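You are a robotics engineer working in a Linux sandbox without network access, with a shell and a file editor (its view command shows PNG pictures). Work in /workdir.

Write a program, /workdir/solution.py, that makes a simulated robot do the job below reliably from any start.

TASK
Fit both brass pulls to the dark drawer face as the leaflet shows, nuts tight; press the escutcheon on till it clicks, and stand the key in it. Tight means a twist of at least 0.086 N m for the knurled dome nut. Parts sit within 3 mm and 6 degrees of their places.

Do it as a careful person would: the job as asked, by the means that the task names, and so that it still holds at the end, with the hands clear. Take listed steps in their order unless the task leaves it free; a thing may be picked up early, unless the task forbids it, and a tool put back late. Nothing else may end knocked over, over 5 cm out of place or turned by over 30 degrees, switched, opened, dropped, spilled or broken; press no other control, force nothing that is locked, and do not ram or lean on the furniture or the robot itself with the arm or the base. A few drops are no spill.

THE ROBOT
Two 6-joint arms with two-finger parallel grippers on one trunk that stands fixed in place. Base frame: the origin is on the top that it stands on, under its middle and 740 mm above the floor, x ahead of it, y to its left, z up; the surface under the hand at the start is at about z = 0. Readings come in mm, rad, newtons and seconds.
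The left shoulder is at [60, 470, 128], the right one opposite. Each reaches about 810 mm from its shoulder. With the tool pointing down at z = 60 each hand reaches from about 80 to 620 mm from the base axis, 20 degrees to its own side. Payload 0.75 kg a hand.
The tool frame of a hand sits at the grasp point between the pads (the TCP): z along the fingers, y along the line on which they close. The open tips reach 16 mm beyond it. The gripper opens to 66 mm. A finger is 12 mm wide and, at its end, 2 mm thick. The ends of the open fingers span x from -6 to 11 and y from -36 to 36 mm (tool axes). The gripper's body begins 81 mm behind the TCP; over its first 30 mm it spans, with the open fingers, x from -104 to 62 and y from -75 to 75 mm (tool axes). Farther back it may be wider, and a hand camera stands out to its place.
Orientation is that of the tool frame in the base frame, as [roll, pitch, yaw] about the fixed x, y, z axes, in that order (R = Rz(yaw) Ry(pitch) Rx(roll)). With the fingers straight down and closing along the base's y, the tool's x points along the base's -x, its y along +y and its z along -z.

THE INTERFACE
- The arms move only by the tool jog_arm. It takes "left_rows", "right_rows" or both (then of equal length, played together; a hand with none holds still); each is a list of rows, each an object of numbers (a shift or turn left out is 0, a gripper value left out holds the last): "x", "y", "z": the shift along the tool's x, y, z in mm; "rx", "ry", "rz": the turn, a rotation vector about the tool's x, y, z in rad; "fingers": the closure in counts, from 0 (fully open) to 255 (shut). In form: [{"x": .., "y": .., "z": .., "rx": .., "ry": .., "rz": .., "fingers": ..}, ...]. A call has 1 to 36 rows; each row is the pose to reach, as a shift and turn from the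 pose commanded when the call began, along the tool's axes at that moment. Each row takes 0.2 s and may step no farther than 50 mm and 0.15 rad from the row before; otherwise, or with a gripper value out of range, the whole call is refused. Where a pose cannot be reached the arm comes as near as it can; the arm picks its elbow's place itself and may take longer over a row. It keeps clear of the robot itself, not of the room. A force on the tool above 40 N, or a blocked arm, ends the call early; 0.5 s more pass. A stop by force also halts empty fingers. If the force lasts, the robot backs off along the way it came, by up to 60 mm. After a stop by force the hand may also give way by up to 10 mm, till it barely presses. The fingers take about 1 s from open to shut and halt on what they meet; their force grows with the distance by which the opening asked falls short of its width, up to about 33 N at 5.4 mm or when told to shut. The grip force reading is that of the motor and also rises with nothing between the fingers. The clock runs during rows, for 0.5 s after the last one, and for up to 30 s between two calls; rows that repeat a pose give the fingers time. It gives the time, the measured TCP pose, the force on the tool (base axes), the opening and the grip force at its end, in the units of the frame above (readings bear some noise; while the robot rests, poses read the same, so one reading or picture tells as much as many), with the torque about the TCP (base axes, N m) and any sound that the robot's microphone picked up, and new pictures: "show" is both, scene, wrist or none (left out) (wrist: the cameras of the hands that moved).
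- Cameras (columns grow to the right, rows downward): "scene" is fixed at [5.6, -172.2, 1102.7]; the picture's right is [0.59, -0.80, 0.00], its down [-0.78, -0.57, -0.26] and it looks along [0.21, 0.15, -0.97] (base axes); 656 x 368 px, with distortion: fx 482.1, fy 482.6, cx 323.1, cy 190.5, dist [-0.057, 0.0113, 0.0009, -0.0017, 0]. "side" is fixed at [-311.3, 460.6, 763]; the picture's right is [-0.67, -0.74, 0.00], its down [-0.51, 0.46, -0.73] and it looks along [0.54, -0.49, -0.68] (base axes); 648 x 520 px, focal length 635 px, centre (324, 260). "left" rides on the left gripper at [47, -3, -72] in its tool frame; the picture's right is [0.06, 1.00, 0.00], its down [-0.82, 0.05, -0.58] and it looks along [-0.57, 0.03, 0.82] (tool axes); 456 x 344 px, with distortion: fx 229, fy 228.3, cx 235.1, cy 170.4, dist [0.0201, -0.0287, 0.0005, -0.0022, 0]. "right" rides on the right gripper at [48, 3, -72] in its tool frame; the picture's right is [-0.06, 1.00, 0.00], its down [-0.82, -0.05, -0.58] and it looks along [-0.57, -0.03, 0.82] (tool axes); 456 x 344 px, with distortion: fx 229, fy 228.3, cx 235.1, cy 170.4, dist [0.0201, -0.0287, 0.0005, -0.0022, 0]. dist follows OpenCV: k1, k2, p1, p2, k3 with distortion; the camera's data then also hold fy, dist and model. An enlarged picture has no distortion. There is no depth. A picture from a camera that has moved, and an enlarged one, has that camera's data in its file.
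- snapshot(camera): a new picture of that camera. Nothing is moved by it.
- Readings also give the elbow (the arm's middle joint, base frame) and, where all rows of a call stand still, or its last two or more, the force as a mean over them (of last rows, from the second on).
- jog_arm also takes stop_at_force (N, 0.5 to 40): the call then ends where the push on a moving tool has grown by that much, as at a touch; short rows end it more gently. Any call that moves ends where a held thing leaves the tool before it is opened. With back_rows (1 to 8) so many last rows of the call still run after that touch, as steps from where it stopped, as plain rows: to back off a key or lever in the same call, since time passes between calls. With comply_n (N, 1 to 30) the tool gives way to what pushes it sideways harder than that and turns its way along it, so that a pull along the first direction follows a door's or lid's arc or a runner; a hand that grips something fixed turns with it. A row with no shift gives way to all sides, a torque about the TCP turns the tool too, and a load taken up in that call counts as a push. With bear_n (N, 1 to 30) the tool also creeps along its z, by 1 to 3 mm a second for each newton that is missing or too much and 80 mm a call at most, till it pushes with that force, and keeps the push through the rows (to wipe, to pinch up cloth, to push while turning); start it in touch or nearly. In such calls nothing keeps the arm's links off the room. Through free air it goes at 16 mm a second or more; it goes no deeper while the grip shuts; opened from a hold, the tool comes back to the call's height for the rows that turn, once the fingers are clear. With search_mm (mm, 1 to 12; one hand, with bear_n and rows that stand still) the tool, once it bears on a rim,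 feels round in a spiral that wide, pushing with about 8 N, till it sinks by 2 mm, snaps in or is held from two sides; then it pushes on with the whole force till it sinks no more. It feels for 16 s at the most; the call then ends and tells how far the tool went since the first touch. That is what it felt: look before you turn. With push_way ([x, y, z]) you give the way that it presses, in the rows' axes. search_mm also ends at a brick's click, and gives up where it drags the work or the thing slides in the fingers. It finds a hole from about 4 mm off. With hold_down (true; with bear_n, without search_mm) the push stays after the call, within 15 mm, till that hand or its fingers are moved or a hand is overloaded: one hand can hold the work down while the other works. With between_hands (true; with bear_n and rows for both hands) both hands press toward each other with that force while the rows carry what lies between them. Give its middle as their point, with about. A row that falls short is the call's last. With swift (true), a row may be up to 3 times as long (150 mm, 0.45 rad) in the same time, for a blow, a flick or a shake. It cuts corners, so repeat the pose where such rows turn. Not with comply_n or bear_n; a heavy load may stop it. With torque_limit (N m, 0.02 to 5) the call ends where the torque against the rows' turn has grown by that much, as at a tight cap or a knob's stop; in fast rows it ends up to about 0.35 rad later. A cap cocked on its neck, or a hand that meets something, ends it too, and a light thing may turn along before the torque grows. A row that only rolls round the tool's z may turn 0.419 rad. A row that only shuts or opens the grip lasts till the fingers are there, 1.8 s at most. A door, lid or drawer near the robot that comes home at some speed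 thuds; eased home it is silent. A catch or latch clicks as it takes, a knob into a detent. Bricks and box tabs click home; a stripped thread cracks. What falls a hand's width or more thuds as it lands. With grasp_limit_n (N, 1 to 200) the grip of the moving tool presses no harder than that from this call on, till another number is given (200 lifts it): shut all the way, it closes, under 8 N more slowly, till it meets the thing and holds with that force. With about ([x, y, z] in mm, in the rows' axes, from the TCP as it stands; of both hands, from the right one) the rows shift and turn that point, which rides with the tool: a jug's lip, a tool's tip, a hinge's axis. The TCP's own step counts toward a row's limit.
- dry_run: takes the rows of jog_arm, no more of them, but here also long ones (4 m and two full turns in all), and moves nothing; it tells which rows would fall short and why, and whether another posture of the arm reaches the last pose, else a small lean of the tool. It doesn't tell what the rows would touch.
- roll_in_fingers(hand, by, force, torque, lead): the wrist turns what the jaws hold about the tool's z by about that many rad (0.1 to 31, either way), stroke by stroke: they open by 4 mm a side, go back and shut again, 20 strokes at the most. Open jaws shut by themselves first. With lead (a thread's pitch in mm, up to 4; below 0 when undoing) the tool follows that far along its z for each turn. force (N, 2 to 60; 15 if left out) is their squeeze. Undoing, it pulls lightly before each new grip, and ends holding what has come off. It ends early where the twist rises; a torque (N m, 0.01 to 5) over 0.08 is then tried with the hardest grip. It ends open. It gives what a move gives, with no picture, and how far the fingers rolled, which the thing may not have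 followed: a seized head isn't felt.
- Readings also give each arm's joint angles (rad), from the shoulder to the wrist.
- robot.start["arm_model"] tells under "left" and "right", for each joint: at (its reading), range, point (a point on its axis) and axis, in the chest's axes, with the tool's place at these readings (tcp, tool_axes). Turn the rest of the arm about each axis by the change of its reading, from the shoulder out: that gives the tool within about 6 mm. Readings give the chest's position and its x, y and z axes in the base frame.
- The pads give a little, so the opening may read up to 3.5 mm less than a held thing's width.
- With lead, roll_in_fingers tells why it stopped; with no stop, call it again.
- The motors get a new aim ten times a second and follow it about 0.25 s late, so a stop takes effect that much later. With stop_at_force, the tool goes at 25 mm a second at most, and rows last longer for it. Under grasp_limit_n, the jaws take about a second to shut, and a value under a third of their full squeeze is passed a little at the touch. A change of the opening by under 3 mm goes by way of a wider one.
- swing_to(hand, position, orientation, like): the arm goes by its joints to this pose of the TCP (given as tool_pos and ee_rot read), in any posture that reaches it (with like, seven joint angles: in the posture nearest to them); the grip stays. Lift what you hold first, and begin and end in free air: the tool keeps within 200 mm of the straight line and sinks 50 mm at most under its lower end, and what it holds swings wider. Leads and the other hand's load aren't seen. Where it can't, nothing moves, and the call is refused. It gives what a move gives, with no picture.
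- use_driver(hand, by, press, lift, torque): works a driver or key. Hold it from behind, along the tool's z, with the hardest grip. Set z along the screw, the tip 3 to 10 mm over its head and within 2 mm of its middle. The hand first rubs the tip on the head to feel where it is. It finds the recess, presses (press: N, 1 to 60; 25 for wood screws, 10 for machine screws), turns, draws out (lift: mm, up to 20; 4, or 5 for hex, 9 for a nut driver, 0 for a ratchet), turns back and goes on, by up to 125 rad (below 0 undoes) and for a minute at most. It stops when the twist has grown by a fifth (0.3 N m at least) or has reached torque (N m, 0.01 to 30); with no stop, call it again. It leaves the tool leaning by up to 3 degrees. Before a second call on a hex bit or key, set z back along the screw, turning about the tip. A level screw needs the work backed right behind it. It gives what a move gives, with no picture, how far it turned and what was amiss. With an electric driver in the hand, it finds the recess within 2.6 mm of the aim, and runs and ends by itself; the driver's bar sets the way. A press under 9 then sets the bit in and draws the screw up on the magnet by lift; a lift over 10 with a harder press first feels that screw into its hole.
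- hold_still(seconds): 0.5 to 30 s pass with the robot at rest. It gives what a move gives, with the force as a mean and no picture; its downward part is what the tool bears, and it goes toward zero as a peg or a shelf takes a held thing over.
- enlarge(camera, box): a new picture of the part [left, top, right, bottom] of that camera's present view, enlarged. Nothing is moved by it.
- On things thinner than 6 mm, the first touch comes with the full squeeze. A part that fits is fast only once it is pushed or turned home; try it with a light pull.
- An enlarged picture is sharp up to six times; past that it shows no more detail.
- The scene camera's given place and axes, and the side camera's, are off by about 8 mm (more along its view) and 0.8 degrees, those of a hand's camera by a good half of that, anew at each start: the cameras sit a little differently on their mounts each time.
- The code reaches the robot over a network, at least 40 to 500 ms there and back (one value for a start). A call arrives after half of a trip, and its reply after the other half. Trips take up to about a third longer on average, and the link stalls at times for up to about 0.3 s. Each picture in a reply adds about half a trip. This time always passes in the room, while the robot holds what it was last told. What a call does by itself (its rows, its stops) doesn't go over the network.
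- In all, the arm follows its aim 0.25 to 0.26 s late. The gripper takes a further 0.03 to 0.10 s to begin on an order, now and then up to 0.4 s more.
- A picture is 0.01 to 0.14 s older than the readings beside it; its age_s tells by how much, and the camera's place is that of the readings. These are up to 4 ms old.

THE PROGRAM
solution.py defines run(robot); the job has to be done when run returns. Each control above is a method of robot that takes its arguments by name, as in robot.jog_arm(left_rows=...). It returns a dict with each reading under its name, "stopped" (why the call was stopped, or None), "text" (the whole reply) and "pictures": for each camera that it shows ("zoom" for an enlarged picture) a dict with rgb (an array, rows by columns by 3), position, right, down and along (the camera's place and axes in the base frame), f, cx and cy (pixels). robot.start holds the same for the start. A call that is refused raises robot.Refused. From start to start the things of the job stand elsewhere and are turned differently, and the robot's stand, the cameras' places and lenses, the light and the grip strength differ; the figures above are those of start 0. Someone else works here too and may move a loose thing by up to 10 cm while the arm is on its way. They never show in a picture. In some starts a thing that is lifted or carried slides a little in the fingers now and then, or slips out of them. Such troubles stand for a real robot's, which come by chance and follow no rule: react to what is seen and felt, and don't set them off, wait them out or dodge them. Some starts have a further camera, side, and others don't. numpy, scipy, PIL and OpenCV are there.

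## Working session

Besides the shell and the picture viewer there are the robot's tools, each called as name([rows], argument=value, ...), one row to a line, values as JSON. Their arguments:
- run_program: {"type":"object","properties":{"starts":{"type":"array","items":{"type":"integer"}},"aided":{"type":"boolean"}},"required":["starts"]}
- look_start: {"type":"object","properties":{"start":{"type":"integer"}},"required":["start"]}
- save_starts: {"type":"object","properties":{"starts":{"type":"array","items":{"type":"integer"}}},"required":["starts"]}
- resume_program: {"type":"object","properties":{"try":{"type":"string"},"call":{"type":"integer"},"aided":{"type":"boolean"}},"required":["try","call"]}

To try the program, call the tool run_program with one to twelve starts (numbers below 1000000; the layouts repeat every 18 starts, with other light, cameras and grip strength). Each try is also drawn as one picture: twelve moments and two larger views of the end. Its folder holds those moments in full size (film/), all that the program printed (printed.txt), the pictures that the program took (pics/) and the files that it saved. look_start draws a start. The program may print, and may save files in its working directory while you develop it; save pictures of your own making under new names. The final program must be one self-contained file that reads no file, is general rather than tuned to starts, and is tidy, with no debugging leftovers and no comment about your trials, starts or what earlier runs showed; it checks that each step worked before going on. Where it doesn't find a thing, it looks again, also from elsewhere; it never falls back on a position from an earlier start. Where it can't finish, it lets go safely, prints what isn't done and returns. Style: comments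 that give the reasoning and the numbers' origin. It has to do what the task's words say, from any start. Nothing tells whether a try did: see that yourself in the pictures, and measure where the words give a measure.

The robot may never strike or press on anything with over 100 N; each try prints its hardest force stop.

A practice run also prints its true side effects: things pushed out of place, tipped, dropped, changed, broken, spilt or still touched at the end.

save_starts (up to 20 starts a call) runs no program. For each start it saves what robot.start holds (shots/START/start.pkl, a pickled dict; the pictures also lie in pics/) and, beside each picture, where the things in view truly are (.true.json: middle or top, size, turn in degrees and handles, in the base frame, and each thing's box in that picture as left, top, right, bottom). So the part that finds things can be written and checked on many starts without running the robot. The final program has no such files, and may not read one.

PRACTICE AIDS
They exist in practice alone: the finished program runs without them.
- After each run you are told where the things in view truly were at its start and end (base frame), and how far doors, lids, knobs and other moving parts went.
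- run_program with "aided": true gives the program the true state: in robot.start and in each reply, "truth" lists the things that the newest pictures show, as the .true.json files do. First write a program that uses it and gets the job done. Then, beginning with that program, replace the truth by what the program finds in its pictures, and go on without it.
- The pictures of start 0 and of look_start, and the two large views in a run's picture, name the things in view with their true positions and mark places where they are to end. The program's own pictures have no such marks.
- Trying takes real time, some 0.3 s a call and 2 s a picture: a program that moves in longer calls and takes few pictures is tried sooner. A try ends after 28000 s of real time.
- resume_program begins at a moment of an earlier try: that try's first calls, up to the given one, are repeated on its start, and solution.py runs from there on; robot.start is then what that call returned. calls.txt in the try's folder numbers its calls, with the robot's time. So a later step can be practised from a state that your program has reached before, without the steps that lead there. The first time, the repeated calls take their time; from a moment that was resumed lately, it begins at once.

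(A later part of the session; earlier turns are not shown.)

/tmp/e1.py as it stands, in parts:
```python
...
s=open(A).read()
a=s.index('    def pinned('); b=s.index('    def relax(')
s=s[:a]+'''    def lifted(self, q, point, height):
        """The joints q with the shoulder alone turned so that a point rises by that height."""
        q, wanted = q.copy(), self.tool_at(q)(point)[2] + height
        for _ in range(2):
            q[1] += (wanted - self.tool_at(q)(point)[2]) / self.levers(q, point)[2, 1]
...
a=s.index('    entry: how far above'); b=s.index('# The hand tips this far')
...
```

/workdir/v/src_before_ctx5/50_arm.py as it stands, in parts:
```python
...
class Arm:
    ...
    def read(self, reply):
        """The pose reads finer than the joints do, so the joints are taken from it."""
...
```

```bash
cd /workdir && cat > dev/ed.py <<'EOF'
def _p(p): return '/workdir/src/'+p.replace('src/','')
def sub(p,a,b):
    p=_p(p); s=open(p).read(); assert s.count(a)==1,(p,a[:60],s.count(a)); open(p,'w').write(s.replace(a,b))
def between(p,a,b,new):
    p=_p(p); s=open(p).read(); assert s.count(a)==1,(p,a,s.count(a)); i=s.index(a); j=s.index(b,i) if b else len(s); open(p,'w').write(s[:i]+new+s[j:])
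EOF
diff -r src v/src_before_ctx5 && python /tmp/e1.py && cat src/10_math.py src/40_parts.py src/50_arm.py
```

```text
import copy
from functools import cached_property
from itertools import product

import cv2
import numpy as np
from scipy.spatial.transform import Rotation

X_AXIS, Y_AXIS, UP = np.eye(3)
DOWN = np.diag([-1.0, 1.0, -1.0])       # fingers down, camera on the robot's side
AROUND = np.arange(-6, 6) * np.pi / 6   # headings to choose from
DICE = np.random.default_rng(0)         # breaks ties, so that a second attempt differs


class Trouble(Exception):
    """A step did not work out; the text says how."""


class Missing(Trouble):
    """A part is nowhere in view, so trying again is of no use."""


# ---------------------------------------------------------------- geometry

def unit(v):
    v = np.asarray(v, float)
    return v / np.maximum(np.linalg.norm(v, axis=-1, keepdims=True), 1e-12)


def length(v):
    return float(np.linalg.norm(v))


def turn(vector):
    """The rotation matrix of a rotation vector."""
    return cv2.Rodrigues(np.array(vector, float))[0]


def turn_of(matrix):
    """The rotation vector of a rotation matrix."""
    return Rotation.from_matrix(matrix).as_rotvec()


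def wrap(angle):
    return (angle + np.pi) % (2 * np.pi) - np.pi


def angle_between(a, b):
    return float(np.arctan2(length(np.cross(a, b)), np.dot(a, b)))


def angle_about(axis, a, b):
    """The turn about axis that takes a's direction to b's."""
    return float(np.arctan2(np.dot(axis, np.cross(a, b)),
                            np.dot(a, b) - np.dot(a, axis) * np.dot(b, axis)))


def aligning(a, b):
    """The smallest rotation that takes direction a to direction b."""
    return turn(unit(np.cross(a, b)) * angle_between(a, b))


def orthonormal(matrix):
    u, _, v = np.linalg.svd(matrix)
    return u @ v


class Pose:
    """A rigid placement: axes R (as columns) and origin p."""

    def __init__(self, R=None, p=(0, 0, 0)):
        self.R = np.eye(3) if R is None else np.array(R, float)
        self.p = np.array(p, float)

    def __matmul__(self, other):
        return Pose(self.R @ other.R, self.R @ other.p + self.p)

    def __call__(self, points):
        return np.asarray(points, float) @ self.R.T + self.p

    def inverse(self):
        return Pose(self.R.T, -self.R.T @ self.p)

    def moved(self, shift=(0, 0, 0), rotation=(0, 0, 0)):
        """Shifted, and turned about its own origin, along the outer axes."""
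        return Pose(turn(rotation) @ self.R, self.p + shift)

    def raised(self, height):
        return self.moved(UP * height)

    @property
    def yaw(self):
        return float(np.arctan2(self.R[1, 0], self.R[0, 0]))

    @property
    def tilt(self):
        return angle_between(self.R[:, 2], UP)


def level(x, y, z, yaw=0.0):
    return Pose(turn(UP * yaw), (x, y, z))


def robust_fit(misfit, start, spread, scales, centre=None):
    """Gauss-Newton fit that gives stray measurements little say (Cauchy weights).

    misfit(x) gives one number per measurement; spread is how far each unknown is
    expected to lie from centre; scales lists, round by round, the misfit that
    still counts as good. Returns the unknowns and the last misfits."""
    x = np.array(start, float)
    spread = np.asarray(spread, float)
    centre = x.copy() if centre is None else centre
    for scale in scales:
        r = misfit(x)
        steps = np.minimum(spread * 0.01, 0.05)
        slope = np.array([(misfit(x + step * e) - r) / step
                          for step, e in zip(steps, np.eye(len(x)))]).T
        # Neighbouring outline points share their errors; ten count as one.
        weight = 0.1 / (scale ** 2 + r ** 2)
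        normal = slope.T @ (slope * weight[:, None]) + np.diag(spread ** -2)
        x -= np.linalg.solve(normal, slope.T @ (weight * r) + (x - centre) / spread ** 2)
    return x, misfit(x)


# ---------------------------------------------------------------- the work
# Sizes in mm, measured in enlarged pictures. The drawer face and the parts share their
# axes when fitted: x along the row of studs, y away from the robot, z up.

FACE_HEIGHT = 36.0
FACE_HALF = np.array([175.0, 52.0])
STUD_HEIGHT = 21.0
STUD = Lathe([(0, 0), (2.4, 0), (2.4, 20.2), (1.7, STUD_HEIGHT), (0, STUD_HEIGHT)])
STUDS = np.array([(x, 4.0, 0.0) for x in (-143, -67, 67, 143)])
KEYHOLE = np.array([0.0, 12.0, 0.0])
PIN_HEIGHT = 5.5
TRAY_HEIGHT, REST_HEIGHT = 9.0, 19.0        # the trays, and the wooden rests on them


class Kind:
    """A sort of part: its shape, and the attitudes that it may be found lying in.

    Metal seen at a grazing angle mirrors what is round it and loses its own colour.
    shining lists what still shows it, as seen from above, the side and below."""

    def __init__(self, name, shape, attitudes, shining=None, metal="brass"):
        self.name, self.shape, self.attitudes, self.metal = name, shape, attitudes, metal
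        self.shining = shining or [shape] * 3
        self.round = isinstance(shape, Lathe)
        self.middle = middle_of(shape)
        self.size = 2 * np.linalg.norm(shape.cloud - self.middle, axis=1).max()

    def shine(self, way):
        """What shines when seen from that direction, in the part's axes."""
        return self.shining[1 - round(unit(way)[2] / 1.4)]

    def misses(self, pose, camera, rays):
        """By how much a camera's rays miss the whole part, and what shines of it."""
        shine = self.shine(pose.inverse()(camera.p))
        whole = miss_of(self.shape, pose, camera, rays)
        return whole, whole if shine is self.shape else miss_of(shine, pose, camera, rays)

    def outline_miss(self, pose, camera, rays):
        """Either outline may show as an edge, so the nearer one counts."""
        whole, shine = self.misses(pose, camera, rays)
        return np.where(np.abs(whole) < np.abs(shine), whole, shine)

    def lowest(self, pose):
        return float(pose(self.shape.cloud)[:, 2].min())

    @cached_property
    def silhouettes(self):
        """(mm per cell, pattern per attitude) as seen from above. A pattern adds up to
        1 over a band inside the outline and to -1 over a band outside it."""
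        cell = float(np.clip(self.size / 60, 0.5, 1.2))
        half = int((self.size / 2 + 4) / cell)
        x, y = np.mgrid[-half:half + 1, -half:half + 1] * cell
        rays = unit(np.stack([x, y, np.full(x.shape, -2000.0)], -1)).reshape(-1, 3)
        patterns = []
        for axes in self.attitudes:
            shine = self.shine(axes[2])
            miss = shine.miss(middle_of(shine) + 2000 * axes[2], rays @ axes).reshape(x.shape)
            inside, outside = (miss < 0) & (miss > -5), (miss > 1) & (miss < 4)
            patterns.append(np.float32(inside / inside.sum() - outside / outside.sum()))
        return cell, patterns


def turned_round(count, attitude=np.eye(3)):
    return [turn(UP * 2 * np.pi * n / count) @ attitude for n in range(count)]


ON_NECK_AND_RIM, ON_SIDE, ON_HEAD = (turn(X_AXIS * np.radians(angle)) for angle in (48, 90, 180))

# Origin: on the underside, between the holes.
PLATE = Kind("backplate", Sheet(mirrored([
    (0, 28), (7, 25), (11, 19.6), (13, 19), (14.5, 19.5), (20.5, 23), (22, 23.2), (23, 22.3),
    (26.3, 16.5), (28, 14.8), (35, 13.2), (37, 13.2), (47, 17.4), (48.5, 17.1), (49.3, 15.8),
    (47, 6), (52, 1), (52.2, 0), (52, -1), (46, -6), (46.7, -12.6), (46.2, -14), (45, -14.6),
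    (36, -13), (31, -19), (29.7, -19.6), (28.5, -19.3), (20, -15), (14.8, -20.7),
    (13.5, -21.3), (6, -19), (0, -24)]), [ring(38, 0, 3), ring(-38, 0, 3)], 2.0), turned_round(36))

# Origin: on the underside, in the round of the keyhole.
ESCUTCHEON = Kind("escutcheon", Sheet(mirrored([
    (0, 24), (3.3, 22), (5.3, 16.8), (6.3, 16.3), (7.3, 16.7), (9.7, 19.2), (10.5, 19.2),
    (11.2, 18.6), (12.7, 13), (16.3, 11.3), (17.7, 11.3), (22.6, 14.7), (23.6, 14.3), (22.5, 5),
    (25, 0), (22, -5), (22.2, -11.6), (21.4, -12.3), (17.1, -10.8), (14.7, -15.9), (13.8, -16.3),
    (9.6, -12.6), (7, -17.4), (6.1, -17.8), (2.8, -15.8), (0, -20)]),
    [ring(16, 0, 1.7), ring(-16, 0, 1.7), ring(0, 0, 3.3), rectangle(-1.7, 1.7, -10.6, 0)], 1.6),
    turned_round(48))

# Origin: between the pivot ends, on the wire's axis. Half of it, as (x, y, radius):
HALF_BAIL = [(31.5, 0, 2), (25, 0, 2), (22.2, -1.2, 2), (21, -4, 2), (21, -9, 2), (22.5, -12, 2),
             (29.5, -18.5, 2), (31.5, -21.5, 2), (32, -24.5, 2), (31.3, -27.5, 2), (28, -33.5, 2),
             (25, -36.7, 2), (21, -38, 2), (14.5, -38, 2), (12.5, -38, 2.8), (11, -38, 2.6),
             (6, -38, 3.6), (4, -38, 4), (0, -38, 4)]
BAIL = Kind("bail", Wire(*([(side * x, y, 0, r) for x, y, r in HALF_BAIL] for side in (-1, 1))),
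            turned_round(36))

# Origin: in the middle of the underside. The collar stands on its narrow neck.
COLLAR_TOP = [(9, 11.7), (8.2, 12.5), (0, 12.5)]
COLLAR_SHAPE = Lathe([(0, 0), (4.3, 0), (4.3, 5.3), (9, 5.3)] + COLLAR_TOP)
COLLAR = Kind("collar", COLLAR_SHAPE,
              [np.eye(3), ON_HEAD] + turned_round(8, ON_SIDE) + turned_round(8, ON_NECK_AND_RIM),
              [Lathe([(0, 11.3), (9, 11.3)] + COLLAR_TOP), COLLAR_SHAPE,
               Lathe([(0, 5.3), (9, 5.3), (9, 5.9), (0, 5.9)])])
NUT_TOP = [(7.45, 7.6), (6.5, 9), (5.9, 11.2), (4.2, 13), (1.8, 13.9), (0, 14.1)]
NUT_SHAPE = Lathe([(0, 0), (7.45, 0)] + NUT_TOP)
NUT = Kind("nut", NUT_SHAPE, [np.eye(3)] + turned_round(12, ON_SIDE),
           [Lathe([(0, 3), (7.45, 3)] + NUT_TOP), NUT_SHAPE, NUT_SHAPE])

# Origin: at the shank's foot. The oval bow and the bit lie in the y-z plane.
BOW_MIDDLE = 49.0
BOW = [(0, 10.8 * np.sin(a), BOW_MIDDLE + 8.65 * np.cos(a), 2.0) for a in np.linspace(0, 2 * np.pi, 41)]
SHANK = Lathe([(0, 0), (2.5, 0), (2.5, 20), (2.5, 37.3), (3.3, 37.9), (3.3, 40), (0, 40)])
BIT = Sheet(rectangle(-9.9, -2.2, -9.7, 0), [], 2.0), Pose(turn(Y_AXIS * np.pi / 2), (-1, 0, 0))
KEY_SHAPE = Joined((Wire(BOW), Pose()), (SHANK, Pose()), BIT)
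KEY = Kind("key", KEY_SHAPE, turned_round(24)[:12], [Wire(BOW, [(0, 0, 40, 2.2), (0, 0, 38.9, 3.3)])] * 3, "steel")
WHOLE_KEY = Kind("key", KEY_SHAPE, [], metal="dim")     # as it shows against a plain ground


# ---------------------------------------------------------------- fitting parts to pictures

def refined(kind, pose, views, spread, reaches, axes=np.eye(3), pivot=None):
    """The pose at which the part's outline falls on the pictures' edges.

    spread is how far it may shift (mm) and turn (rad) along the given axes, about its
    middle or the pivot; reaches lists, round by round, how far off edges are sought."""
    pivot = kind.middle if pivot is None else pivot

    def moved(x):
        R = turn(axes @ x[3:]) @ pose.R
        return Pose(R, pose(pivot) + axes @ x[:3] - R @ pivot)

    def misfit(x):
        trial = moved(x)
        return np.concatenate([kind.outline_miss(trial, view.camera, rays) for view, rays in sights])

    x = np.zeros(6)
    for within in reaches:
        sights = [(view, edges_near(kind, moved(x), view, within)) for view in views]
        x, _ = robust_fit(misfit, x, spread, [within / 2, within / 4, within / 8], np.zeros(6))
    return moved(x)


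def edges_near(kind, pose, view, within, most=150):
    """Rays to the edges of metal that pass near the part's outline."""
    rays = view.local_rays(view.edges(kind.metal))
    offset = view.camera.inverse()(pose(kind.middle))
    rays = rays[np.linalg.norm(np.cross(rays, offset), axis=1) < kind.size / 2 + within]
    return thinned(rays[np.abs(kind.outline_miss(pose, view.camera, rays)) < within], most)


def agreement(kind, pose, views):
    """How well the part at that pose explains the pictures: 1 if it is all metal just
    inside its outline and none just outside, 0 if there is no telling the two apart."""
    scores = []
    for view in views:
        corners = view.pixels(pose(kind.shape.cloud))
        low, high = corners.min(0), corners.max(0)
        low, high = low - 0.12 * (high - low).max(), high + 0.12 * (high - low).max()
        pixels = np.stack(np.meshgrid(*np.linspace(low, high, 90).T), -1).reshape(-1, 2)
        metal, plain = view.sample(view.mask(kind.metal), pixels)
        whole, shine = kind.misses(pose, view.camera, view.local_rays(pixels))
        inside, outside = plain & (shine < -0.2) & (shine > -1.6), plain & (whole > 0.3) & (whole < 1.7)
        if min(inside.sum(), outside.sum()) > 20:
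            scores.append(metal[inside].mean() - metal[outside].mean())
    return float(np.mean(scores)) if scores else 0.0


# ---------------------------------------------------------------- the arm

# Link lengths from the robot's arm model; the upper arm is cranked by CRANK rad.
UPPER_ARM, FOREARM, HAND, CRANK = 305.9, 300.0, 199.8, 0.1959
# The model's joint ranges less 0.05 rad for offsets and lag, with the elbow up and short
# of straight, and the wrist bent downward. Joints are counted alike on both arms.
LOWEST = np.array([-3.0, -1.76, 0.5, -3.0, 0.15, -3.0])
HIGHEST = np.array([3.0, 1.17, 3.05, 3.0, 2.15, 3.0])
TIPS = 16.0             # the fingertips' z in the tool frame
WIDEST = 66.0


def forward(q):
    """The tool's pose as seen from the shoulder."""
    plane = turn(UP * q[0])
    upper, fore = q[1] + CRANK, q[1] + q[2]
    wrist = plane @ (UPPER_ARM * np.sin(upper) + FOREARM * np.sin(fore), 0,
                     UPPER_ARM * np.cos(upper) + FOREARM * np.cos(fore))
    axes = plane @ turn(Y_AXIS * fore) @ turn(UP * q[3]) @ turn(Y_AXIS * q[4]) @ turn(UP * q[5])
    return Pose(axes, wrist + HAND * axes[:, 2])


def backward(pose):
    """The joints for such a pose; if it is too far, the arm points at it, all but straight."""
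    wrist = pose.p - HAND * pose.R[:, 2]
    bend = np.arccos(np.clip((wrist @ wrist - UPPER_ARM ** 2 - FOREARM ** 2)
                             / (2 * UPPER_ARM * FOREARM), -1, np.cos(0.13)))
    upper = (np.arctan2(length(wrist[:2]), wrist[2])
             - np.arctan2(FOREARM * np.sin(bend), UPPER_ARM + FOREARM * np.cos(bend)))
    waist = np.arctan2(wrist[1], wrist[0])
    rest = (turn(UP * waist) @ turn(Y_AXIS * (upper + bend))).T @ pose.R
    return np.array([waist, upper - CRANK, bend + CRANK, np.arctan2(rest[1, 2], rest[0, 2]),
                     np.arccos(np.clip(rest[2, 2], -1, 1)), np.arctan2(rest[2, 1], -rest[2, 0])])


def lag(q, way):
    """By how much the soft joints rest beyond their command, when last moved that way.

    Weight makes shoulder and elbow sag, and friction holds every joint back; the
    figures are in rad, fitted to where the arm comes to rest in many postures."""
    shoulder = 0.016 * np.sin(q[1] + CRANK) + 0.010 * np.sin(q[1] + q[2])
    return (np.array([0, shoulder, 0.011 * np.sin(q[1] + q[2]), 0, 0, 0])
            - way * np.array([0.0045, 0.0025 + 0.56 * abs(shoulder), 0.009, 0.002, 0.002, 0.006]))


def given_camera(picture):
    return Pose(orthonormal(np.c_[picture["right"], picture["down"], picture["along"]]), picture["position"])


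def finger_rim(gap, side, height=30.0):
    """A finger's outline as the hand's camera sees it, in the tool frame.

    It runs down the inner far edge, along the 10 mm tip and up the outer near
    edge; the slopes were fitted to enlarged pictures of the fingers."""
    y = gap / 2
    return np.array([(-1.8 - 0.355 * height, y + 0.096 * height, TIPS - height),
                     (-1.8, y, TIPS), (8.2, y, TIPS), (8.2, y + 1.5, TIPS),
                     (8.2 + 0.187 * height, y + 1.5 + 0.47 * height, TIPS - height)]) * (1, side, 1)


class Arm:
    """One arm: where it truly is, and how to get it to a pose in spite of its soft joints."""

    def __init__(self, robot, name):
        self.robot, self.name = robot, name
        start = robot.start
        self.shoulder = np.add(start["chest position"], start["arm_model"][name]["point"][1])
        self.side = np.sign(self.shoulder[1])
        self.offsets = np.zeros(6)          # true joint angles less those read
        self.base = Pose(p=self.shoulder)   # where the shoulder truly is
        self.learned = np.zeros((2, 6))     # further lag, moving backward and forward
        self.bias = np.zeros(3)             # of the position reading, against the pictures' data
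        self.balance = np.ones(3)           # gains that undo the camera's colour cast
        self.heard = ""                     # the sounds since they were last cleared
        self.load = np.zeros((0, 3))        # points of what it holds, in the tool frame
        self.read(start)
        self.aim = self.q - lag(self.q, 0)  # the joints' command
        # Where the readings put the camera on the hand (the place is their mean over
        # many turns of the wrist), and where it truly sits.
        picture = start["pictures"][name]
        self.given_mount = Pose(self.tool.R.T @ given_camera(picture).R, (47.5, -2.85 * self.side, -71.7))
        self.mount = self.given_mount
        self.whole = View(picture, None)    # for its lens

    # -- where it is

    def read(self, reply):
        """The pose reads finer than the joints do, so the joints are taken from it."""
        self.reply = reply
        axes = Rotation.from_euler("xyz", reply[self.name + "_ee_rot"]).as_matrix()
        self.q = backward(Pose(axes, reply[self.name + "_tool_pos"] + self.bias - self.shoulder))
        self.gap = reply[self.name + "_finger_gap"]
        self.twist = reply[self.name + "_torque"][2]
        self.heard += " ".join(line for line in reply["text"].splitlines() if line.startswith("heard"))

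    def tool_at(self, q):
        return self.base @ forward(q + self.offsets)

    @property
    def tool(self):
        return self.tool_at(self.q)

    def solve(self, pose):
        q = backward(self.base.inverse() @ pose) - self.offsets
        q[5] = wrap(q[5])
        return q

    def over(self, pose, point):
        """How much higher a point (tool axes) is than the pose would have it."""
        return float(self.tool(point)[2] - pose(point)[2])

    def reaches(self, pose):
        q = self.solve(pose)
        return bool(np.all((q > LOWEST) & (q < HIGHEST)))

    # -- what it sees

    def look(self, point=None, size=0.0):
        """A picture from the hand; given a point, enlarged to about size mm round it."""
        if point is None:
            picture = self.robot.snapshot(camera=self.name)["pictures"][self.name]
        else:
            local = self.tool.inverse()(point)
            half = self.whole.lens[0, 0] * size / length(local - self.mount.p) / 2
            half = np.clip(half / self.whole.size[1], 1 / 12, 1 / 2) * self.whole.size
            centre = np.clip(self.whole.pixels(local, self.mount), half, self.whole.size - half)
            box = np.r_[centre - half, centre + half].tolist()
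            picture = self.robot.enlarge(camera=self.name, box=box)["pictures"]["zoom"]
        # The picture's own data are later and steadier than the last reading.
        tool = given_camera(picture) @ self.given_mount.inverse()
        self.bias += 0.25 * np.clip(tool.p - self.reply[self.name + "_tool_pos"] - self.bias, -1, 1)
        self.q = backward(tool.moved(-self.shoulder))
        view = View(picture, self.tool @ self.mount, self.q, self.balance)
        self.hide_fingers(view, self.gap)
        return view

    def hide_fingers(self, view, gap):
        """Marks the pixels behind the fingers and their carriages."""
        mask = np.zeros(view.hidden.shape, np.uint8)
        for side in (-1, 1):
            rim = np.r_[finger_rim(gap, side, 75)[:-1], finger_rim(gap, side, 46)[-1:]]
            rim = np.r_[rim, rim[[-1, 0]] + (0, 90 * side, 0)]
            rim = np.concatenate([np.linspace(a, b, 8) for a, b in zip(rim, np.roll(rim, -1, 0))])
            cv2.fillPoly(mask, [np.int32(np.rint(view.pixels(rim, self.mount)))], 1)
        view.hidden = grown(mask, 1 + view.zoom)

    # -- how it moves

    def order(self, control, **arguments):
        try:
            self.read(control(**arguments))
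        except self.robot.Refused as refusal:
            raise Trouble(f"the {self.name} arm refused a move: {refusal}") from refusal

    def jog(self, rows, aim, **options):
        """Plays rows that end at the joint command aim. Tells whether a torque limit ended them."""
        self.order(self.robot.jog_arm, **{self.name + "_rows": rows}, **options)
        stopped = self.reply["stopped"]
        self.aim = self.q if stopped else aim       # a stop makes the measured pose the command
        if stopped and not ("torque_limit" in options and "torque" in stopped):
            raise Trouble(f"the {self.name} arm stopped: {stopped}")
        return bool(stopped)

    def send(self, aims, **fingers):
        """Plays joint commands as rows, which count from the pose commanded before."""
        while len(aims):
            back, rows = forward(self.aim).inverse(), []
            for aim in aims[:36]:
                step = back @ forward(aim)
                rows.append(dict(zip(("x", "y", "z", "rx", "ry", "rz"),
                                     np.r_[step.p, turn_of(step.R)].tolist()), **fingers))
                if length(turn_of(step.R)) > 2.9:       # beyond half a turn the vector flips
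                    break
            self.jog(rows, aims[len(rows) - 1])
            aims = aims[len(rows):]

    def roll(self, angle, step=0.4, **options):
        """Turns the last joint alone; positive is clockwise with the fingers down."""
        rows = [{"rz": float(a)} for a in np.linspace(0, angle, int(np.ceil(abs(angle) / step)) + 1)[1:]]
        return self.jog(rows + rows[-1:], self.aim + angle * np.eye(6)[5], **options)

    def aim_for(self, q, way):
        """The command that brings the joints to q, each moving its way (-1, 0 or 1)."""
        return q - lag(q, way) - ((1 - way) * self.learned[0] + (1 + way) * self.learned[1]) / 2

    def follow(self, path, rest=2, learn=False):
        """Moves through joint angles; a joint that need not move is left unloaded.

        The arm needs about a second to come to rest, so rest rows repeat the end.
        With learn, what it then still lacks is added to later commands."""
        aims, before = [self.aim], self.q
        for q in path:
            way = np.sign(q - before) * (np.abs(q - before) > 0.0004)
            aim = self.aim_for(q, way)
            step = forward(aims[-1]).inverse() @ forward(aim)
            # A row may go 50 mm and 0.15 rad.
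            parts = int(max(length(step.p) / 46, length(turn_of(step.R)) / 0.14,
                            np.abs(aim - aims[-1]).max() / 0.2)) + 1
            aims.extend(np.linspace(aims[-1], aim, parts + 1)[1:])
            before = q
        self.send(aims[1:] + aims[-1:] * rest)
        if learn:
            self.learned += 0.5 * np.clip(self.q - before, -0.008, 0.008) * (way == [[-1], [1]])
            self.learned = np.clip(self.learned, -0.015, 0.015)

    def line(self, start, pose, step=36.0):
        """Joint angles from joints start to the pose, eased at both ends.

        The tool keeps evenly to its height and to its distance from the shoulder, so
        it neither dips on the way nor cuts in close to the arm's own foot."""
        end = np.clip(self.solve(pose), LOWEST, HIGHEST)
        ends = [self.tool_at(q).p - self.shoulder for q in (start, end)]
        first, last = (np.array([length(p[:2]), np.arctan2(p[1], p[0]), p[2]]) for p in ends)
        turns = np.abs(end - start)
        count = max(length(ends[1] - ends[0]) / step,
                    (turns[0] + turns[3:].max()) / 0.13 if turns[3:].max() > 0.3 else 0)
        speeds = np.minimum(np.arange(1, int(count) + 2 + (count > 1)), 2.0)
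        speeds = np.minimum(speeds, speeds[::-1])
        path = []
        for part in np.cumsum(speeds) / speeds.sum():
            # Turning as the joints would keeps the wrist's roll within its range.
            even = start + (end - start) * part
            radius, heading, height = first + (last - first) * part
            place = self.shoulder + (radius * np.cos(heading), radius * np.sin(heading), height)
            q = self.solve(Pose(self.tool_at(even).R, place))
            path.append(np.clip(even + wrap(q - even), LOWEST, HIGHEST))
        return path

    def path_through(self, poses, step=36.0):
        path = [self.q]
        for pose in poses:
            path += self.line(path[-1], pose, step)
        return path[1:]

    def move(self, *poses, step=36.0, rest=2):
        self.follow(self.path_through(poses, step), rest)

    def anchor(self):
        """Makes the command known exactly, by giving one afresh. Only in free air."""
        aim = self.aim_for(self.q, np.zeros(6))
        pose = forward(aim).moved(self.shoulder)
        self.order(self.robot.swing_to, hand=self.name, like=list(self.reply[self.name + "_joint angles"]),
                   position=pose.p.tolist(), orientation=Rotation.from_matrix(pose.R).as_euler("xyz").tolist())
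        self.aim = aim

    def levers(self, q, point):
        """How a point that rides with the tool moves with each of the three big joints."""
        here = self.tool_at(q)(point)
        return np.array([(self.tool_at(q + 1e-4 * e)(point) - here) / 1e-4 for e in np.eye(6)[:3]]).T

    def lifted(self, q, point, height):
        """The joints q with the shoulder alone turned so that a point rises by that height."""
        q, wanted = q.copy(), self.tool_at(q)(point)[2] + height
        for _ in range(2):
            q[1] += (wanted - self.tool_at(q)(point)[2]) / self.levers(q, point)[2, 1]
        return q

    def poised(self, pose, point, height):
        """The pose from which the shoulder alone lowers a point by that height to the given pose."""
        return self.tool_at(self.lifted(self.solve(pose), point, height))

    def pinned(self, pose, point, slack):
        """Joints that put a point (tool axes) where the pose has it.

        The wrist joints stick and then jump by 0.008 rad, or 1.6 mm at the fingers. Those
        within slack (rad) stay as they are, and the big joints make up for them."""
        q = self.solve(pose)
        q[3:] = np.where(np.abs(q - self.q)[3:] < slack, self.q[3:], q[3:])
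        for _ in range(2):
            q[:3] += np.linalg.solve(self.levers(q, point), pose(point) - self.tool_at(q)(point))
        return q

    def settle(self, pose, point, above, within=0.5):
        """Holds a point above where the pose has it, so that the shoulder alone, in
        lowering it, takes it there to within so many mm.

        The joints move in jerks, so each try lands afresh, about a millimetre off.
        What counts as near enough therefore grows from try to try."""
        window = np.clip(0.6 * above, 1.5, 2.5)
        for allowed in within + 0.08 * np.arange(16):
            goal = self.lifted(self.pinned(pose, point, 0.024 * allowed), point, above)
            height = self.over(pose, point)
            miss = length(self.tool_at(self.lifted(self.q, point, -height))(point) - pose(point))
            if miss < allowed and abs(height - above) < window and np.all(goal[3:] == self.q[3:]):
                return
            # A joint that is good enough is left alone.
            levers = self.levers(goal, point)
            sideways = np.linalg.norm(levers[:2] - np.outer(levers[:2, 1], levers[2]) / levers[2, 1], axis=0)
            for joint in (0, 2):
                if abs(goal - self.q)[joint] * sideways[joint] < 0.65 * allowed:
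                    goal[joint] = self.q[joint]
            if abs((goal - self.q)[1] * levers[2, 1]) < window - 0.8 and abs(height - above) < window:
                goal[1] = self.q[1]
            self.follow([goal], rest=3, learn=True)
        raise Trouble(f"the {self.name} arm does not come to rest where it should")

    def sink(self, depth, point):
        """Lowers a point by the shoulder alone. What it meets holds it back at little force."""
        self.follow(np.linspace(self.q, self.lifted(self.q, point, -depth), 2 + int(abs(depth) / 3))[1:])

    def lower(self, pose, point, push=0.0):
        """Sinks a point to the pose and push mm beyond, unless something holds it up.
        Gives the height that it has left.

        At 450 mm from the shoulder the arm yields about 1 mm to the newton, and less by
        the square nearer in. It goes by stages, none of which can press with over 15 N."""
        stage = np.clip(15 * (self.levers(self.q, point)[2, 1] / 450) ** 2, 3, 20)
        while True:
            height = self.over(pose, point)
            depth = min(height + push, stage)
            self.sink(depth, point)
            if depth < stage or height - self.over(pose, point) < 0.4 * depth:
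                return self.over(pose, point)

    def relax(self):
        """Takes off the push that the soft joints keep up against what the tool touches."""
        self.follow([self.q], rest=0)

    def grip(self, gap):
        """Opens or shuts the fingers to about that gap; the counts are from trials in air."""
        counts = np.interp(gap, (0, 9.9, 21.9, 34.8, 50.7, WIDEST), (255, 215, 170, 120, 60, 0))
        self.send([self.aim] * 2, fingers=int(counts))
```

```bash
cd /workdir && cat src/55_room.py src/70_plans.py
```

```text
# ---------------------------------------------------------------- the room

def hand_points():
    """The gripper's body as the interface gives it, and its camera, in the tool frame."""
    xs, ys = np.linspace(-104, 62, 7), np.linspace(-75, 75, 7)
    return np.array([(x, y, -81) for x in xs for y in ys]
                    + [(x, y, -135) for x in xs[::2] for y in ys[::2]]
                    + [(64, y, -60) for y in (-21, 21)])


def finger_points(gap, heights=(0, 6, 12, 20, 30, 45, 65)):
    """Points on both fingers at some heights above their tips (see finger_rim)."""
    return np.array([(x, side * y, TIPS - h) for h in heights for side in (-1, 1)
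                     for x in np.linspace(-1.8 - 0.355 * h, 8.2 + 0.187 * h, 3)
                     for y in (gap / 2, gap / 2 + 2 + 0.47 * h)])


HAND_POINTS = hand_points()
TALL = 2000.0


class Room:
    """What stands on the bench, as heights on a grid, and the ways round it.

    There are three maps. close is true to size, for the fingers at work. near has
    everything 8 mm broader, and the arm must keep out of it. wide has everything
    22 mm broader, and the arm keeps out of it where it can."""

    CELL, LOW = 2.5, np.array([-300.0, -900.0])

    def __init__(self, arms):
        self.x, self.y = np.mgrid[self.LOW[0]:850:self.CELL, self.LOW[1]:900:self.CELL]
        self.cells = np.stack([self.x, self.y, 0 * self.x], -1)
        # The camera mast at the origin, and the arms' feet with the berth that the
        # robot itself keeps round them, as dry_run tells it.
        self.robot = np.max([self.disc((0, 0), 32, TALL), self.disc((0, 0), 50, 80)]
                            + [self.disc(arm.shoulder, 104, 150) for arm in arms], axis=0)
        self.close, self.near, self.wide = (self.spread(self.robot, by) for by in (0, 8, 22))
        self.spurned = []       # tool poses at which a grip has failed

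    def disc(self, centre, radius, height):
        return height * (np.hypot(self.x - centre[0], self.y - centre[1]) < radius)

    def spread(self, heights, by):
        size = 2 * round(by / self.CELL) + 1
        return cv2.dilate(np.float32(heights), cv2.getStructuringElement(cv2.MORPH_ELLIPSE, (size, size)))

    def at(self, grid, points):
        index = np.rint((np.asarray(points)[..., :2] - self.LOW) / self.CELL).astype(int)
        index = np.clip(index, 0, np.array(grid.shape) - 1)
        return grid[index[..., 0], index[..., 1]]

    def chart(self, views, face):
        """Maps the bench from the survey's pictures."""
        counts = np.zeros((2, 4) + self.x.shape)
        for view in views:
            paper = view.grey & (view.light > 0.7 * np.percentile(view.light, 80))
            layers = np.stack([np.ones_like(paper), view.bench, paper, view.brown], -1)
            for count, height in zip(counts, (0, TRAY_HEIGHT)):
                values, plain = view.sample(layers, view.pixels(self.cells + UP * height))
                count += np.moveaxis(values, -1, 0) * plain
        seen, bench, paper, _ = counts[0]
        # A tray is where the pictures show brown wood, and not the bench, at both heights.
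        sighted, blue, _, brown = counts.sum(0)
        self.trays = np.zeros(self.x.shape)
        for patch in patches(opened((blue < 0.2 * sighted) & (brown > 0.4 * sighted), 3), 800):
            self.trays[patch[:, 1], patch[:, 0]] = TRAY_HEIGHT
        x, y = np.moveaxis(face.inverse()(self.cells)[..., :2], -1, 0)
        # The bench stands in a corner: walls run along its right end and its back.
        walls = (x > 690 - 10) | (y > 430 - 10)
        self.bare = closed(bench > 0, 11) & ~walls & (self.robot == 0) & (self.x > -30) & (x > -670)
        board = (np.abs(x) < FACE_HALF[0] + 1) & (np.abs(y) < FACE_HALF[1] + 1)
        clamps = (np.abs(np.abs(x) - 130) < 22) & (np.abs(y) < 79)
        self.board = board
        self.bare &= ~board & ~clamps
        self.leaflet = self.slope((bench == 0) & (paper > 0.4 * seen) & (y > 60) & ~walls)
        self.fixed = np.max([self.robot, TALL * walls, FACE_HEIGHT * (board | clamps), self.leaflet]
                            + [self.disc(face(stud), 10, FACE_HEIGHT + 29) for stud in STUDS], axis=0)
        # Where a loose part may lie: on the bench or a tray, within reach.
        self.open = (self.fixed == 0) & (self.x > -30) & (self.x < 600) & (x > -670)
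        # Trays with their rests, and the things lying at the back, stay under 28 mm.
        self.low = 28.0 * ((bench == 0) & (seen > 0) & ~self.bare & (self.x > 100))

    def slope(self, paper):
        """The leaflet's heights: from its front edge it leans back at 54 degrees, up to 265 mm."""
        found = patches(opened(closed(paper, 9), 7), 2000)
        if not found:
            raise Trouble("the leaflet is not in view, so the way round it is unknown")
        mask = np.zeros(paper.shape, np.uint8)
        cv2.fillConvexPoly(mask, cv2.convexHull(np.int32(max(found, key=len))), 1)
        mask = grown(mask, 2)
        behind = np.cumsum(np.maximum.accumulate(mask, axis=0), axis=0) * self.CELL
        return np.minimum(behind * 1.38, 275) * (behind < 260)

    def furnish(self, loose):
        """Makes the maps; loose lists the (place, radius, height) of movable things."""
        self.close, heights, free = np.maximum(self.fixed, self.trays), np.maximum(self.fixed, self.low), self.bare
        for place, radius, height in loose:
            disc = self.disc(place, radius, height)
            heights, free = np.maximum(heights, disc), free & (disc == 0)
            if height > 70:
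                self.close = np.maximum(self.close, disc)
        self.near = self.spread(heights, 8)
        self.wide = self.spread(np.maximum(heights, self.spread(self.leaflet, 15)), 22)
        self.space = cv2.distanceTransform(free.astype(np.uint8), cv2.DIST_L2, 5) * self.CELL

    # -- how much room there is

    def margins(self, arm, q, fingers=True):
        """The arm's least height over the near and the wide map, in mm.

        It counts the hand's body, the forearm (100 mm thick) and, unless they are at
        work, the fingers with what they hold."""
        tool = arm.tool_at(q)
        plane = turn(UP * q[0])
        knuckle = arm.shoulder + plane @ (300 * np.sin(q[1]), 0, 300 * np.cos(q[1]))
        axis = np.linspace(knuckle, tool.p - HAND * tool.R[:, 2], 9)
        rim = np.c_[ring(0, 0, 30, 4), np.full(4, -50)] @ plane.T
        points = np.r_[tool(HAND_POINTS), (axis[:, None] + rim).reshape(-1, 3)]
        if fingers:
            points = np.r_[points, tool(np.r_[finger_points(arm.gap, (0, 30, 65)), arm.load])]
        return [float(np.min(points[:, 2] - self.at(grid, points))) for grid in (self.near, self.wide)]

    def admits(self, arm, pose):
        """Whether the arm can stand at the pose with its fingers in free air."""
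        return arm.reaches(pose) and self.margins(arm, arm.solve(pose))[1] > 8

    def squeeze(self, arm, tool, rise):
        """A cost for working at the pose and coming down to it from rise mm above;
        infinite if the arm does not reach or does not fit."""
        if not (arm.reaches(tool) and arm.reaches(tool.raised(rise))):
            return np.inf
        near, wide = self.margins(arm, arm.solve(tool), fingers=False)
        # The wrist is 540 mm out when the elbow has 55 degrees left to straighten.
        stretch = max(length(tool.p - HAND * tool.R[:, 2] - arm.shoulder) - 540, 0) / 40
        return np.inf if near < 5 else 3 * (wide < 5) + stretch + 0.1 * abs(arm.solve(tool)[5])

    def finger_squeeze(self, tool, gaps):
        """A cost for the fingers' nearness to fixed things, on the way down and as they shut."""
        points = tool(np.concatenate([finger_points(gap) for gap in gaps]))
        heights = self.at(self.close, points[:, None] + np.c_[ring(0, 0, 3, 6), np.zeros(6)])
        inside = (points[:, 2:] < heights) & (heights > points[:, 2].min() + 4)     # not their floor
        return np.inf if inside.all(1).any() else 0.3 * inside.sum()

    def spurns(self, tool):
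        """Whether the fingers would come down just as they have once failed to."""
        pads = [(3.2, -15, TIPS), (3.2, 15, TIPS)]
        return any(np.linalg.norm(tool(pads)[:, None] - other(pads), axis=2).min(1).max() < 3
                   and angle_between(tool.R[:, 2], other.R[:, 2]) < 0.12 for other in self.spurned)

    def in_sight(self, eye, points, grid):
        steps = np.linspace(points, np.broadcast_to(eye, np.shape(points)), 60)[1:]
        return np.all(steps[..., 2] > self.at(grid, steps), axis=0)

    # -- getting about

    def perch(self, arm, pose):
        """The pose raised as little as will put it in free air."""
        heights = np.arange(0, 100, 12)
        margins = np.array([self.margins(arm, np.clip(arm.solve(pose.raised(height)), LOWEST, HIGHEST))
                            for height in heights])
        return pose.raised(heights[np.argmax(np.minimum(margins[:, 0], 18) + 100 * (margins[:, 1] > 18))])

    def go(self, arm, pose, rest=2):
        """Takes the arm to a pose: straight up into free air, across, and straight down."""
        start, end = self.perch(arm, arm.tool), self.perch(arm, pose)
        first, last = (np.clip(arm.solve(p), LOWEST, HIGHEST) for p in (start, end))
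        least = min(8, self.margins(arm, first)[0], self.margins(arm, last)[0]) - 3
        routes = [[]] + [[aloft(arm, start, height, radii, heading), aloft(arm, end, height, radii, heading)]
                         for height in (0, 125, 175, 235) for radii in ((0, 900), (320, 500), (320, 380))
                         for heading in (2.0, 1.1)]
        best = np.inf, None
        for route in routes:
            path = [first]
            for point in route + [end]:
                path += arm.line(path[-1], point)
            near, wide = np.array([self.margins(arm, q) for q in path]).T
            cost = np.sum(wide < 12) + len(path) / 20
            if near.min() >= max(least, -20) and cost < best[0]:
                best = cost, route
                if wide.min() >= 12:
                    break
        if best[1] is None:
            raise Trouble(f"there is no clear way for the {arm.name} arm")
        poses, before = [], arm.tool
        for point in [start] + best[1] + [end, pose]:
            if length(point.p - before.p) + 100 * length(turn_of(point.R @ before.R.T)) > 0.5:
                poses.append(point)
            before = point
        arm.move(*(poses or [pose]), rest=rest)


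def aloft(arm, pose, height, radii, heading):
    """The pose at no less than that height, within the given distances of the shoulder,
    and swung no farther toward the other arm than the heading; 1.1 rad clears the mast."""
    out = (pose.p - arm.shoulder) * (1, 1, 0)
    swing = turn(UP * arm.side * max(-arm.side * angle_about(UP, X_AXIS, out) - heading, 0))
    place = arm.shoulder + swing @ unit(out) * np.clip(length(out), *radii)
    return Pose(swing @ pose.R, (*place[:2], max(pose.p[2], height)))


def hand_axes(yaw, tilt):
    """Fingers down, tipped toward the camera's side by tilt, then turned about the upright."""
    return turn(UP * yaw) @ turn(Y_AXIS * tilt) @ DOWN


def fanned(arm, heading, radius, height, tilt):
    """A pose in the arm's own plane; degrees, with the heading counted toward the other arm."""
    yaw = -arm.side * np.radians(heading)
    place = arm.shoulder[:2] + radius * np.array([np.cos(yaw), np.sin(yaw)])
    return Pose(hand_axes(yaw, np.radians(tilt)), (*place, height))


def sighting_pose(arm, point, yaw, tilt, distance):
    """The tool's pose that shows a point just beyond the fingertips, 15 degrees off their line."""
    axes = hand_axes(yaw, tilt)
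    return Pose(axes, point - axes @ (arm.mount.p + distance * np.array([-0.257, 0, 0.966])))


def viewpoints(room, arm, point, size, tilt_wanted=0.1):
    """Two poses 70 mm apart from which the arm sees a thing well, or None."""
    rim = point + np.c_[ring(0, 0, 0.4 * size, 8), np.zeros(8)]
    options = []
    for tilt, yaw, distance in product((0, 0.25, -0.25, 0.5, -0.5, 0.75), AROUND, (170, 215)):
        middle = sighting_pose(arm, point, yaw, tilt, distance)
        if arm.reaches(middle):
            poses = [middle @ Pose(p=Y_AXIS * side) for side in (-35, 35)]
            hidden = 1 - np.mean([room.in_sight(pose(arm.mount.p), rim, room.fixed) for pose in poses])
            options.append((2 * abs(tilt - tilt_wanted) + 0.1 * abs(arm.solve(middle)[5])
                            + 4 * hidden + distance / 100 + 0.2 * DICE.random(), poses))
    for _, poses in sorted(options, key=lambda option: option[0]):
        if all(room.admits(arm, pose) for pose in poses):
            return sorted(poses, key=lambda pose: length(pose.p - arm.tool.p))
    return None


# ---------------------------------------------------------------- choosing grips

class Hold:
    """How a kind of part is held, and how it goes to its seat. All in mm.

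    tips: where the middle of the fingertips goes, in the part's axes. The pads close
    along the part's y, and on flat parts reach a little below the underside.
    across: that point's x in the tool frame; the pads' middle is at 3.2, but a nut
    has to sit on the wrist's axis.
    opening, release: the gaps for taking it and for letting go.
    shut: the range of gaps that read with it held, which is its width less the pads' give.
    entry: how far above its seat it first meets the studs, lugs, pins or keyhole.
    spare: how much higher the tips may stop and still have a firm hold.
    others: further grips for a flat part whose usual one is barred, as (x, y, heading)."""

    def __init__(self, tips, across, opening, release, shut, entry, spare, others=()):
        self.tips, self.point = np.array(tips, float), np.array([across, 0, TIPS])
        self.opening, self.release, self.shut, self.entry = opening, release, shut, entry
        self.spare, self.others = spare, others

    def holds(self, gap):
        return self.shut[0] < gap < self.shut[1]


HOLDS = {PLATE: Hold((0, 2, -2), 3.2, 64, 60, (36, 53), 21, 2.6, [(-21.5, 2.3, 0), (21.5, 2.3, 0)]),
         BAIL: Hold((0, -38, -3.3), 3.2, 21, 18, (1, 9.5), 4, 3.2,
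                    [(-17.5, -38, 0), (17.5, -38, 0), (-31, -24.5, np.pi / 2), (31, -24.5, np.pi / 2)]),
         COLLAR: Hold((0, 0, 5), 2.2, 34, 28, (9.5, 18.5), 19, 4),
         NUT: Hold((0, 0, 0.7), 0.0, 32, 24, (11, 15), 6.5, 4),
         ESCUTCHEON: Hold((0, 1.4, -1.2), 3.2, 58, 52, (34, 50), 5.5, 2, [(0, 0, np.pi / 2)]),
         KEY: Hold((0, 0, BOW_MIDDLE), 3.2, 44, 40, (21, 28), 19.6, 5)}

# The hand tips this far about its closing line before its body comes near the bench.
TILTS = (-0.62, -0.55, -0.45, -0.25, 0.0, 0.25, 0.5, 0.62, 0.7, 0.77)
# Where the round parts' widest band is, and how far from upright they still fall upright:
# they would tip over at 27 and 51 degrees, going by their base and centre of mass.
WAIST = {COLLAR: 8.9, NUT: 5.0}
RIGHTS_ITSELF = {COLLAR: 0.26, NUT: 0.45}
NUT_SWING = 2.7         # the wrist rolls this far to either side of its middle


def placed(axes, point, place):
    """The pose with these axes that has its point at the place."""
    return Pose(axes, place - axes @ point)


def lowest_tip(tool):
    return tool(finger_points(0, [0]))[:, 2].min()


def square_grips(kind, pose):
    """The (cost, tool pose) of every hold in which a part that lies so can be fitted."""
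    hold = HOLDS[kind]
    if kind is KEY:
        # Across the bow, with the tips 6 mm past its middle, so that the camera has the
        # key's whole outline. Tipping the hand adds to the reach.
        return [(4 * abs(tilt), placed(pose.R @ hand_axes(yaw, tilt), hold.point - 6 * UP, pose(hold.tips)))
                for yaw in (0, np.pi) for tilt in (0, -0.2, -0.35, -0.45, -0.55, -0.65)]
    if not kind.round:
        return [(0, placed(pose.R @ hand_axes(yaw, 0), hold.point, pose(hold.tips))) for yaw in (0, np.pi)]
    return [(0, placed(hand_axes(yaw, 0), hold.point, pose(hold.tips))) for yaw in AROUND if pose.tilt < 0.2]


def tipped_grips(kind, pose):
    """The same for holds that only serve to move a part on the bench.

    The hand tips about its closing line: to lean away from the mast or the leaflet,
    or, across the axis of a round part that is not upright, to turn that over. Where
    there is no room for that, the fingers take the part at another place or heading."""
    hold = HOLDS[kind]
    if kind is KEY:
        return []
    if not kind.round:
        return [(3 * abs(tilt) + 0.7 * bool(x or heading),
                 placed(pose.R @ hand_axes(yaw + heading, tilt), (3.2 + 3 * np.sign(tilt), 0, TIPS),
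                        pose((x, y, hold.tips[2]))))
                for x, y, heading in [(*hold.tips[:2], 0), *hold.others]
                for yaw in (0, np.pi) for tilt in (-0.45, -0.25, 0, 0.25, 0.5)]
    heading = angle_about(UP, X_AXIS, pose.R[:, 2])
    if 0.2 < pose.tilt < 2.9:
        turns = [(0, heading + yaw, tilt) for yaw in (0, np.pi) for tilt in TILTS]
        turns += [(5, heading + yaw, 0) for yaw in np.radians([-135, -90, -45, 45, 90, 135])]
    else:
        turns = [(0, yaw, tilt) for yaw in AROUND for tilt in TILTS]
    found = []
    for cost, yaw, tilt in turns:
        tool = placed(hand_axes(yaw, tilt), (3.2, 0, TIPS - 4), pose(UP * WAIST[kind]))
        found.append((cost + 3 * abs(tilt), tool.raised(max(kind.lowest(pose) + 1 - lowest_tip(tool), 0))))
    return found


def is_square(held):
    """Whether a part's top faces the palm, going by its pose in the tool frame."""
    return angle_between(held.R[:, 2], -UP) < 0.2


def clutter(thing, tool):
    """How unlike the ground round the part it looks where the fingertips would land."""
    landing = tool(finger_points(HOLDS[thing.kind].opening, [0]))
    around = thing.place + np.c_[ring(0, 0, thing.radius), np.zeros(24)]
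    costs = [0.0]
    for view in thing.views:
        colours = np.stack([view.warm, view.yellow], -1)
        (usual, _), (found, plain) = (view.sample(colours, view.pixels(p)) for p in (around, landing))
        costs += list(np.abs(found - np.median(usual, axis=0)).sum(1)[plain])
    return 6 * float(np.mean(costs))


def ways_to_take(room, arms, thing, grips):
    """The (cost, arm, tool pose) of those grips that an arm can get."""
    hold, ways = HOLDS[thing.kind], []
    for cost, tool in grips(thing.kind, thing.pose):
        if thing.kind is not KEY:       # which would be in its own way
            cost += room.finger_squeeze(tool, (hold.opening, hold.shut[0])) + clutter(thing, tool)
        if cost < np.inf and not room.spurns(tool):
            ways += [(cost + room.squeeze(arm, tool, 20), arm, tool) for arm in arms]
    return [way for way in ways if way[0] < np.inf]


def seating(arm, kind, held, seat):
    """The tool's pose that has the part, held so in the tool frame, on its seat."""
    if not kind.round:
        return seat @ held.inverse()
    heading = angle_about(UP, X_AXIS, seat.p - arm.shoulder)
    return placed(hand_axes(heading + NUT_SWING * (kind is NUT), 0), held.p, seat.p)


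def direct_plan(room, thing, ways, seats):
    """The best (cost, arm, tool pose, seat) that takes a part straight to a seat, or None."""
    kind, plans = thing.kind, []
    for (cost, arm, tool), seat in product(ways, seats):
        there = seating(arm, kind, tool.inverse() @ thing.pose, seat)
        cost += room.squeeze(arm, there, HOLDS[kind].entry + 10) + length(seat.p - thing.place) / 50
        plans.append((cost, arm, tool, seat))
    return min((plan for plan in plans if plan[0] < np.inf), key=lambda plan: plan[0], default=None)


def fallen(kind, pose):
    """How a part comes to lie when let go on the bench, or None if that is uncertain."""
    tilt = 0.0 if pose.tilt < RIGHTS_ITSELF.get(kind, 0.2) else np.pi / 2
    if tilt and not (kind.round and abs(pose.tilt - tilt) < 0.26):
        return None
    axis = pose.R[:, 2]
    wanted = unit(axis * (1, 1, 0)) * np.sin(tilt) + UP * np.cos(tilt)
    lying = placed(aligning(axis, wanted) @ pose.R, kind.middle, pose(kind.middle))
    return lying.raised(-kind.lowest(lying))


def moves_left(room, arms, thing, seats):
    """About how many more times a part has to be set down before it can be fitted."""
    if thing.pose.tilt < 0.2:
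        ways = ways_to_take(room, arms, thing, square_grips)
        plan = direct_plan(room, thing, ways, seats)
        # Nearer the line between the arms, the other one is likelier to take over.
        return plan[0] / 20 if plan else 1 + abs(thing.place[1]) / 1000 + 0.5 * (not ways)
    righting = [cost for cost, _, tool in ways_to_take(room, arms, thing, tipped_grips)
                for tilt in (TILTS[0], TILTS[-1])
                if angle_between(hand_axes(0, tilt) @ tool.R.T @ thing.pose.R[:, 2], UP) < RIGHTS_ITSELF[thing.kind]]
    return 2 + min(righting, default=20) / 20


def resting_plan(room, arms, kind, choices, seats):
    """The best (arm, choice's index, tool pose) for setting a part down on the bare bench.

    choices lists (cost, arm, the part's pose in the tool frame). This serves to pass a
    part to the other arm and to right one that lies on its side or its head. Places and
    turns are drawn at random, more of the places from where both arms reach."""
    spots = room.cells[(room.space > 20) & (room.x > 40) & (room.x < 560) & (np.abs(room.y) < 480)]
    odds = np.where((np.abs(spots[:, 1]) < 100) & (spots[:, 0] < 400), 8.0, 1.0)
    groups = {}         # by how the part comes to lie
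    for (index, (cost, arm, held)), tilt in product(enumerate(choices), TILTS):
        pose = Pose(hand_axes(0, tilt)) @ held
        lying = fallen(kind, pose)
        if lying and not (tilt and is_square(held)):
            cost += 6 * abs(lying.tilt - pose.tilt) + abs(tilt)
            groups.setdefault(round(lying.tilt), []).append((cost, index, tilt))
    cloud = thinned(kind.shape.cloud, 80)
    fingers = finger_points(HOLDS[kind].opening, (0, 12))
    for steps, group in sorted(groups.items()) if len(spots) else []:
        drawn, plans = [], []
        for spot in DICE.choice(spots, 4000, p=odds / odds.sum()):
            cost, index, tilt = group[DICE.integers(len(group))]
            _, arm, held = choices[index]
            tool = placed(hand_axes(DICE.uniform(-np.pi, np.pi), tilt), held(kind.middle), spot)
            points = tool(np.r_[held(cloud), fingers])
            tool, free = tool.raised(-points[:, 2].min()), room.at(room.space, points).min()
            if free > 8 and arm.reaches(tool):
                drawn.append((cost + 25 / min(free, 35), index, tool))
        for cost, index, tool in sorted(drawn, key=lambda item: item[0] + abs(item[2].p[1]) / 100):
            _, arm, held = choices[index]
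            cost += room.squeeze(arm, tool, 20)
            if cost < np.inf:
                left = moves_left(room, arms, Thing.known(kind, fallen(kind, tool @ held)), seats)
                plans.append((left + cost / 20, arm, index, tool))
                if len(plans) >= 250 or sum(plan[0] < steps + 0.9 for plan in plans) >= 20:
                    break
        if plans:
            return min(plans, key=lambda plan: plan[0])[1:]
    raise Trouble(f"there is no way to take the {kind.name} and set it down")
```

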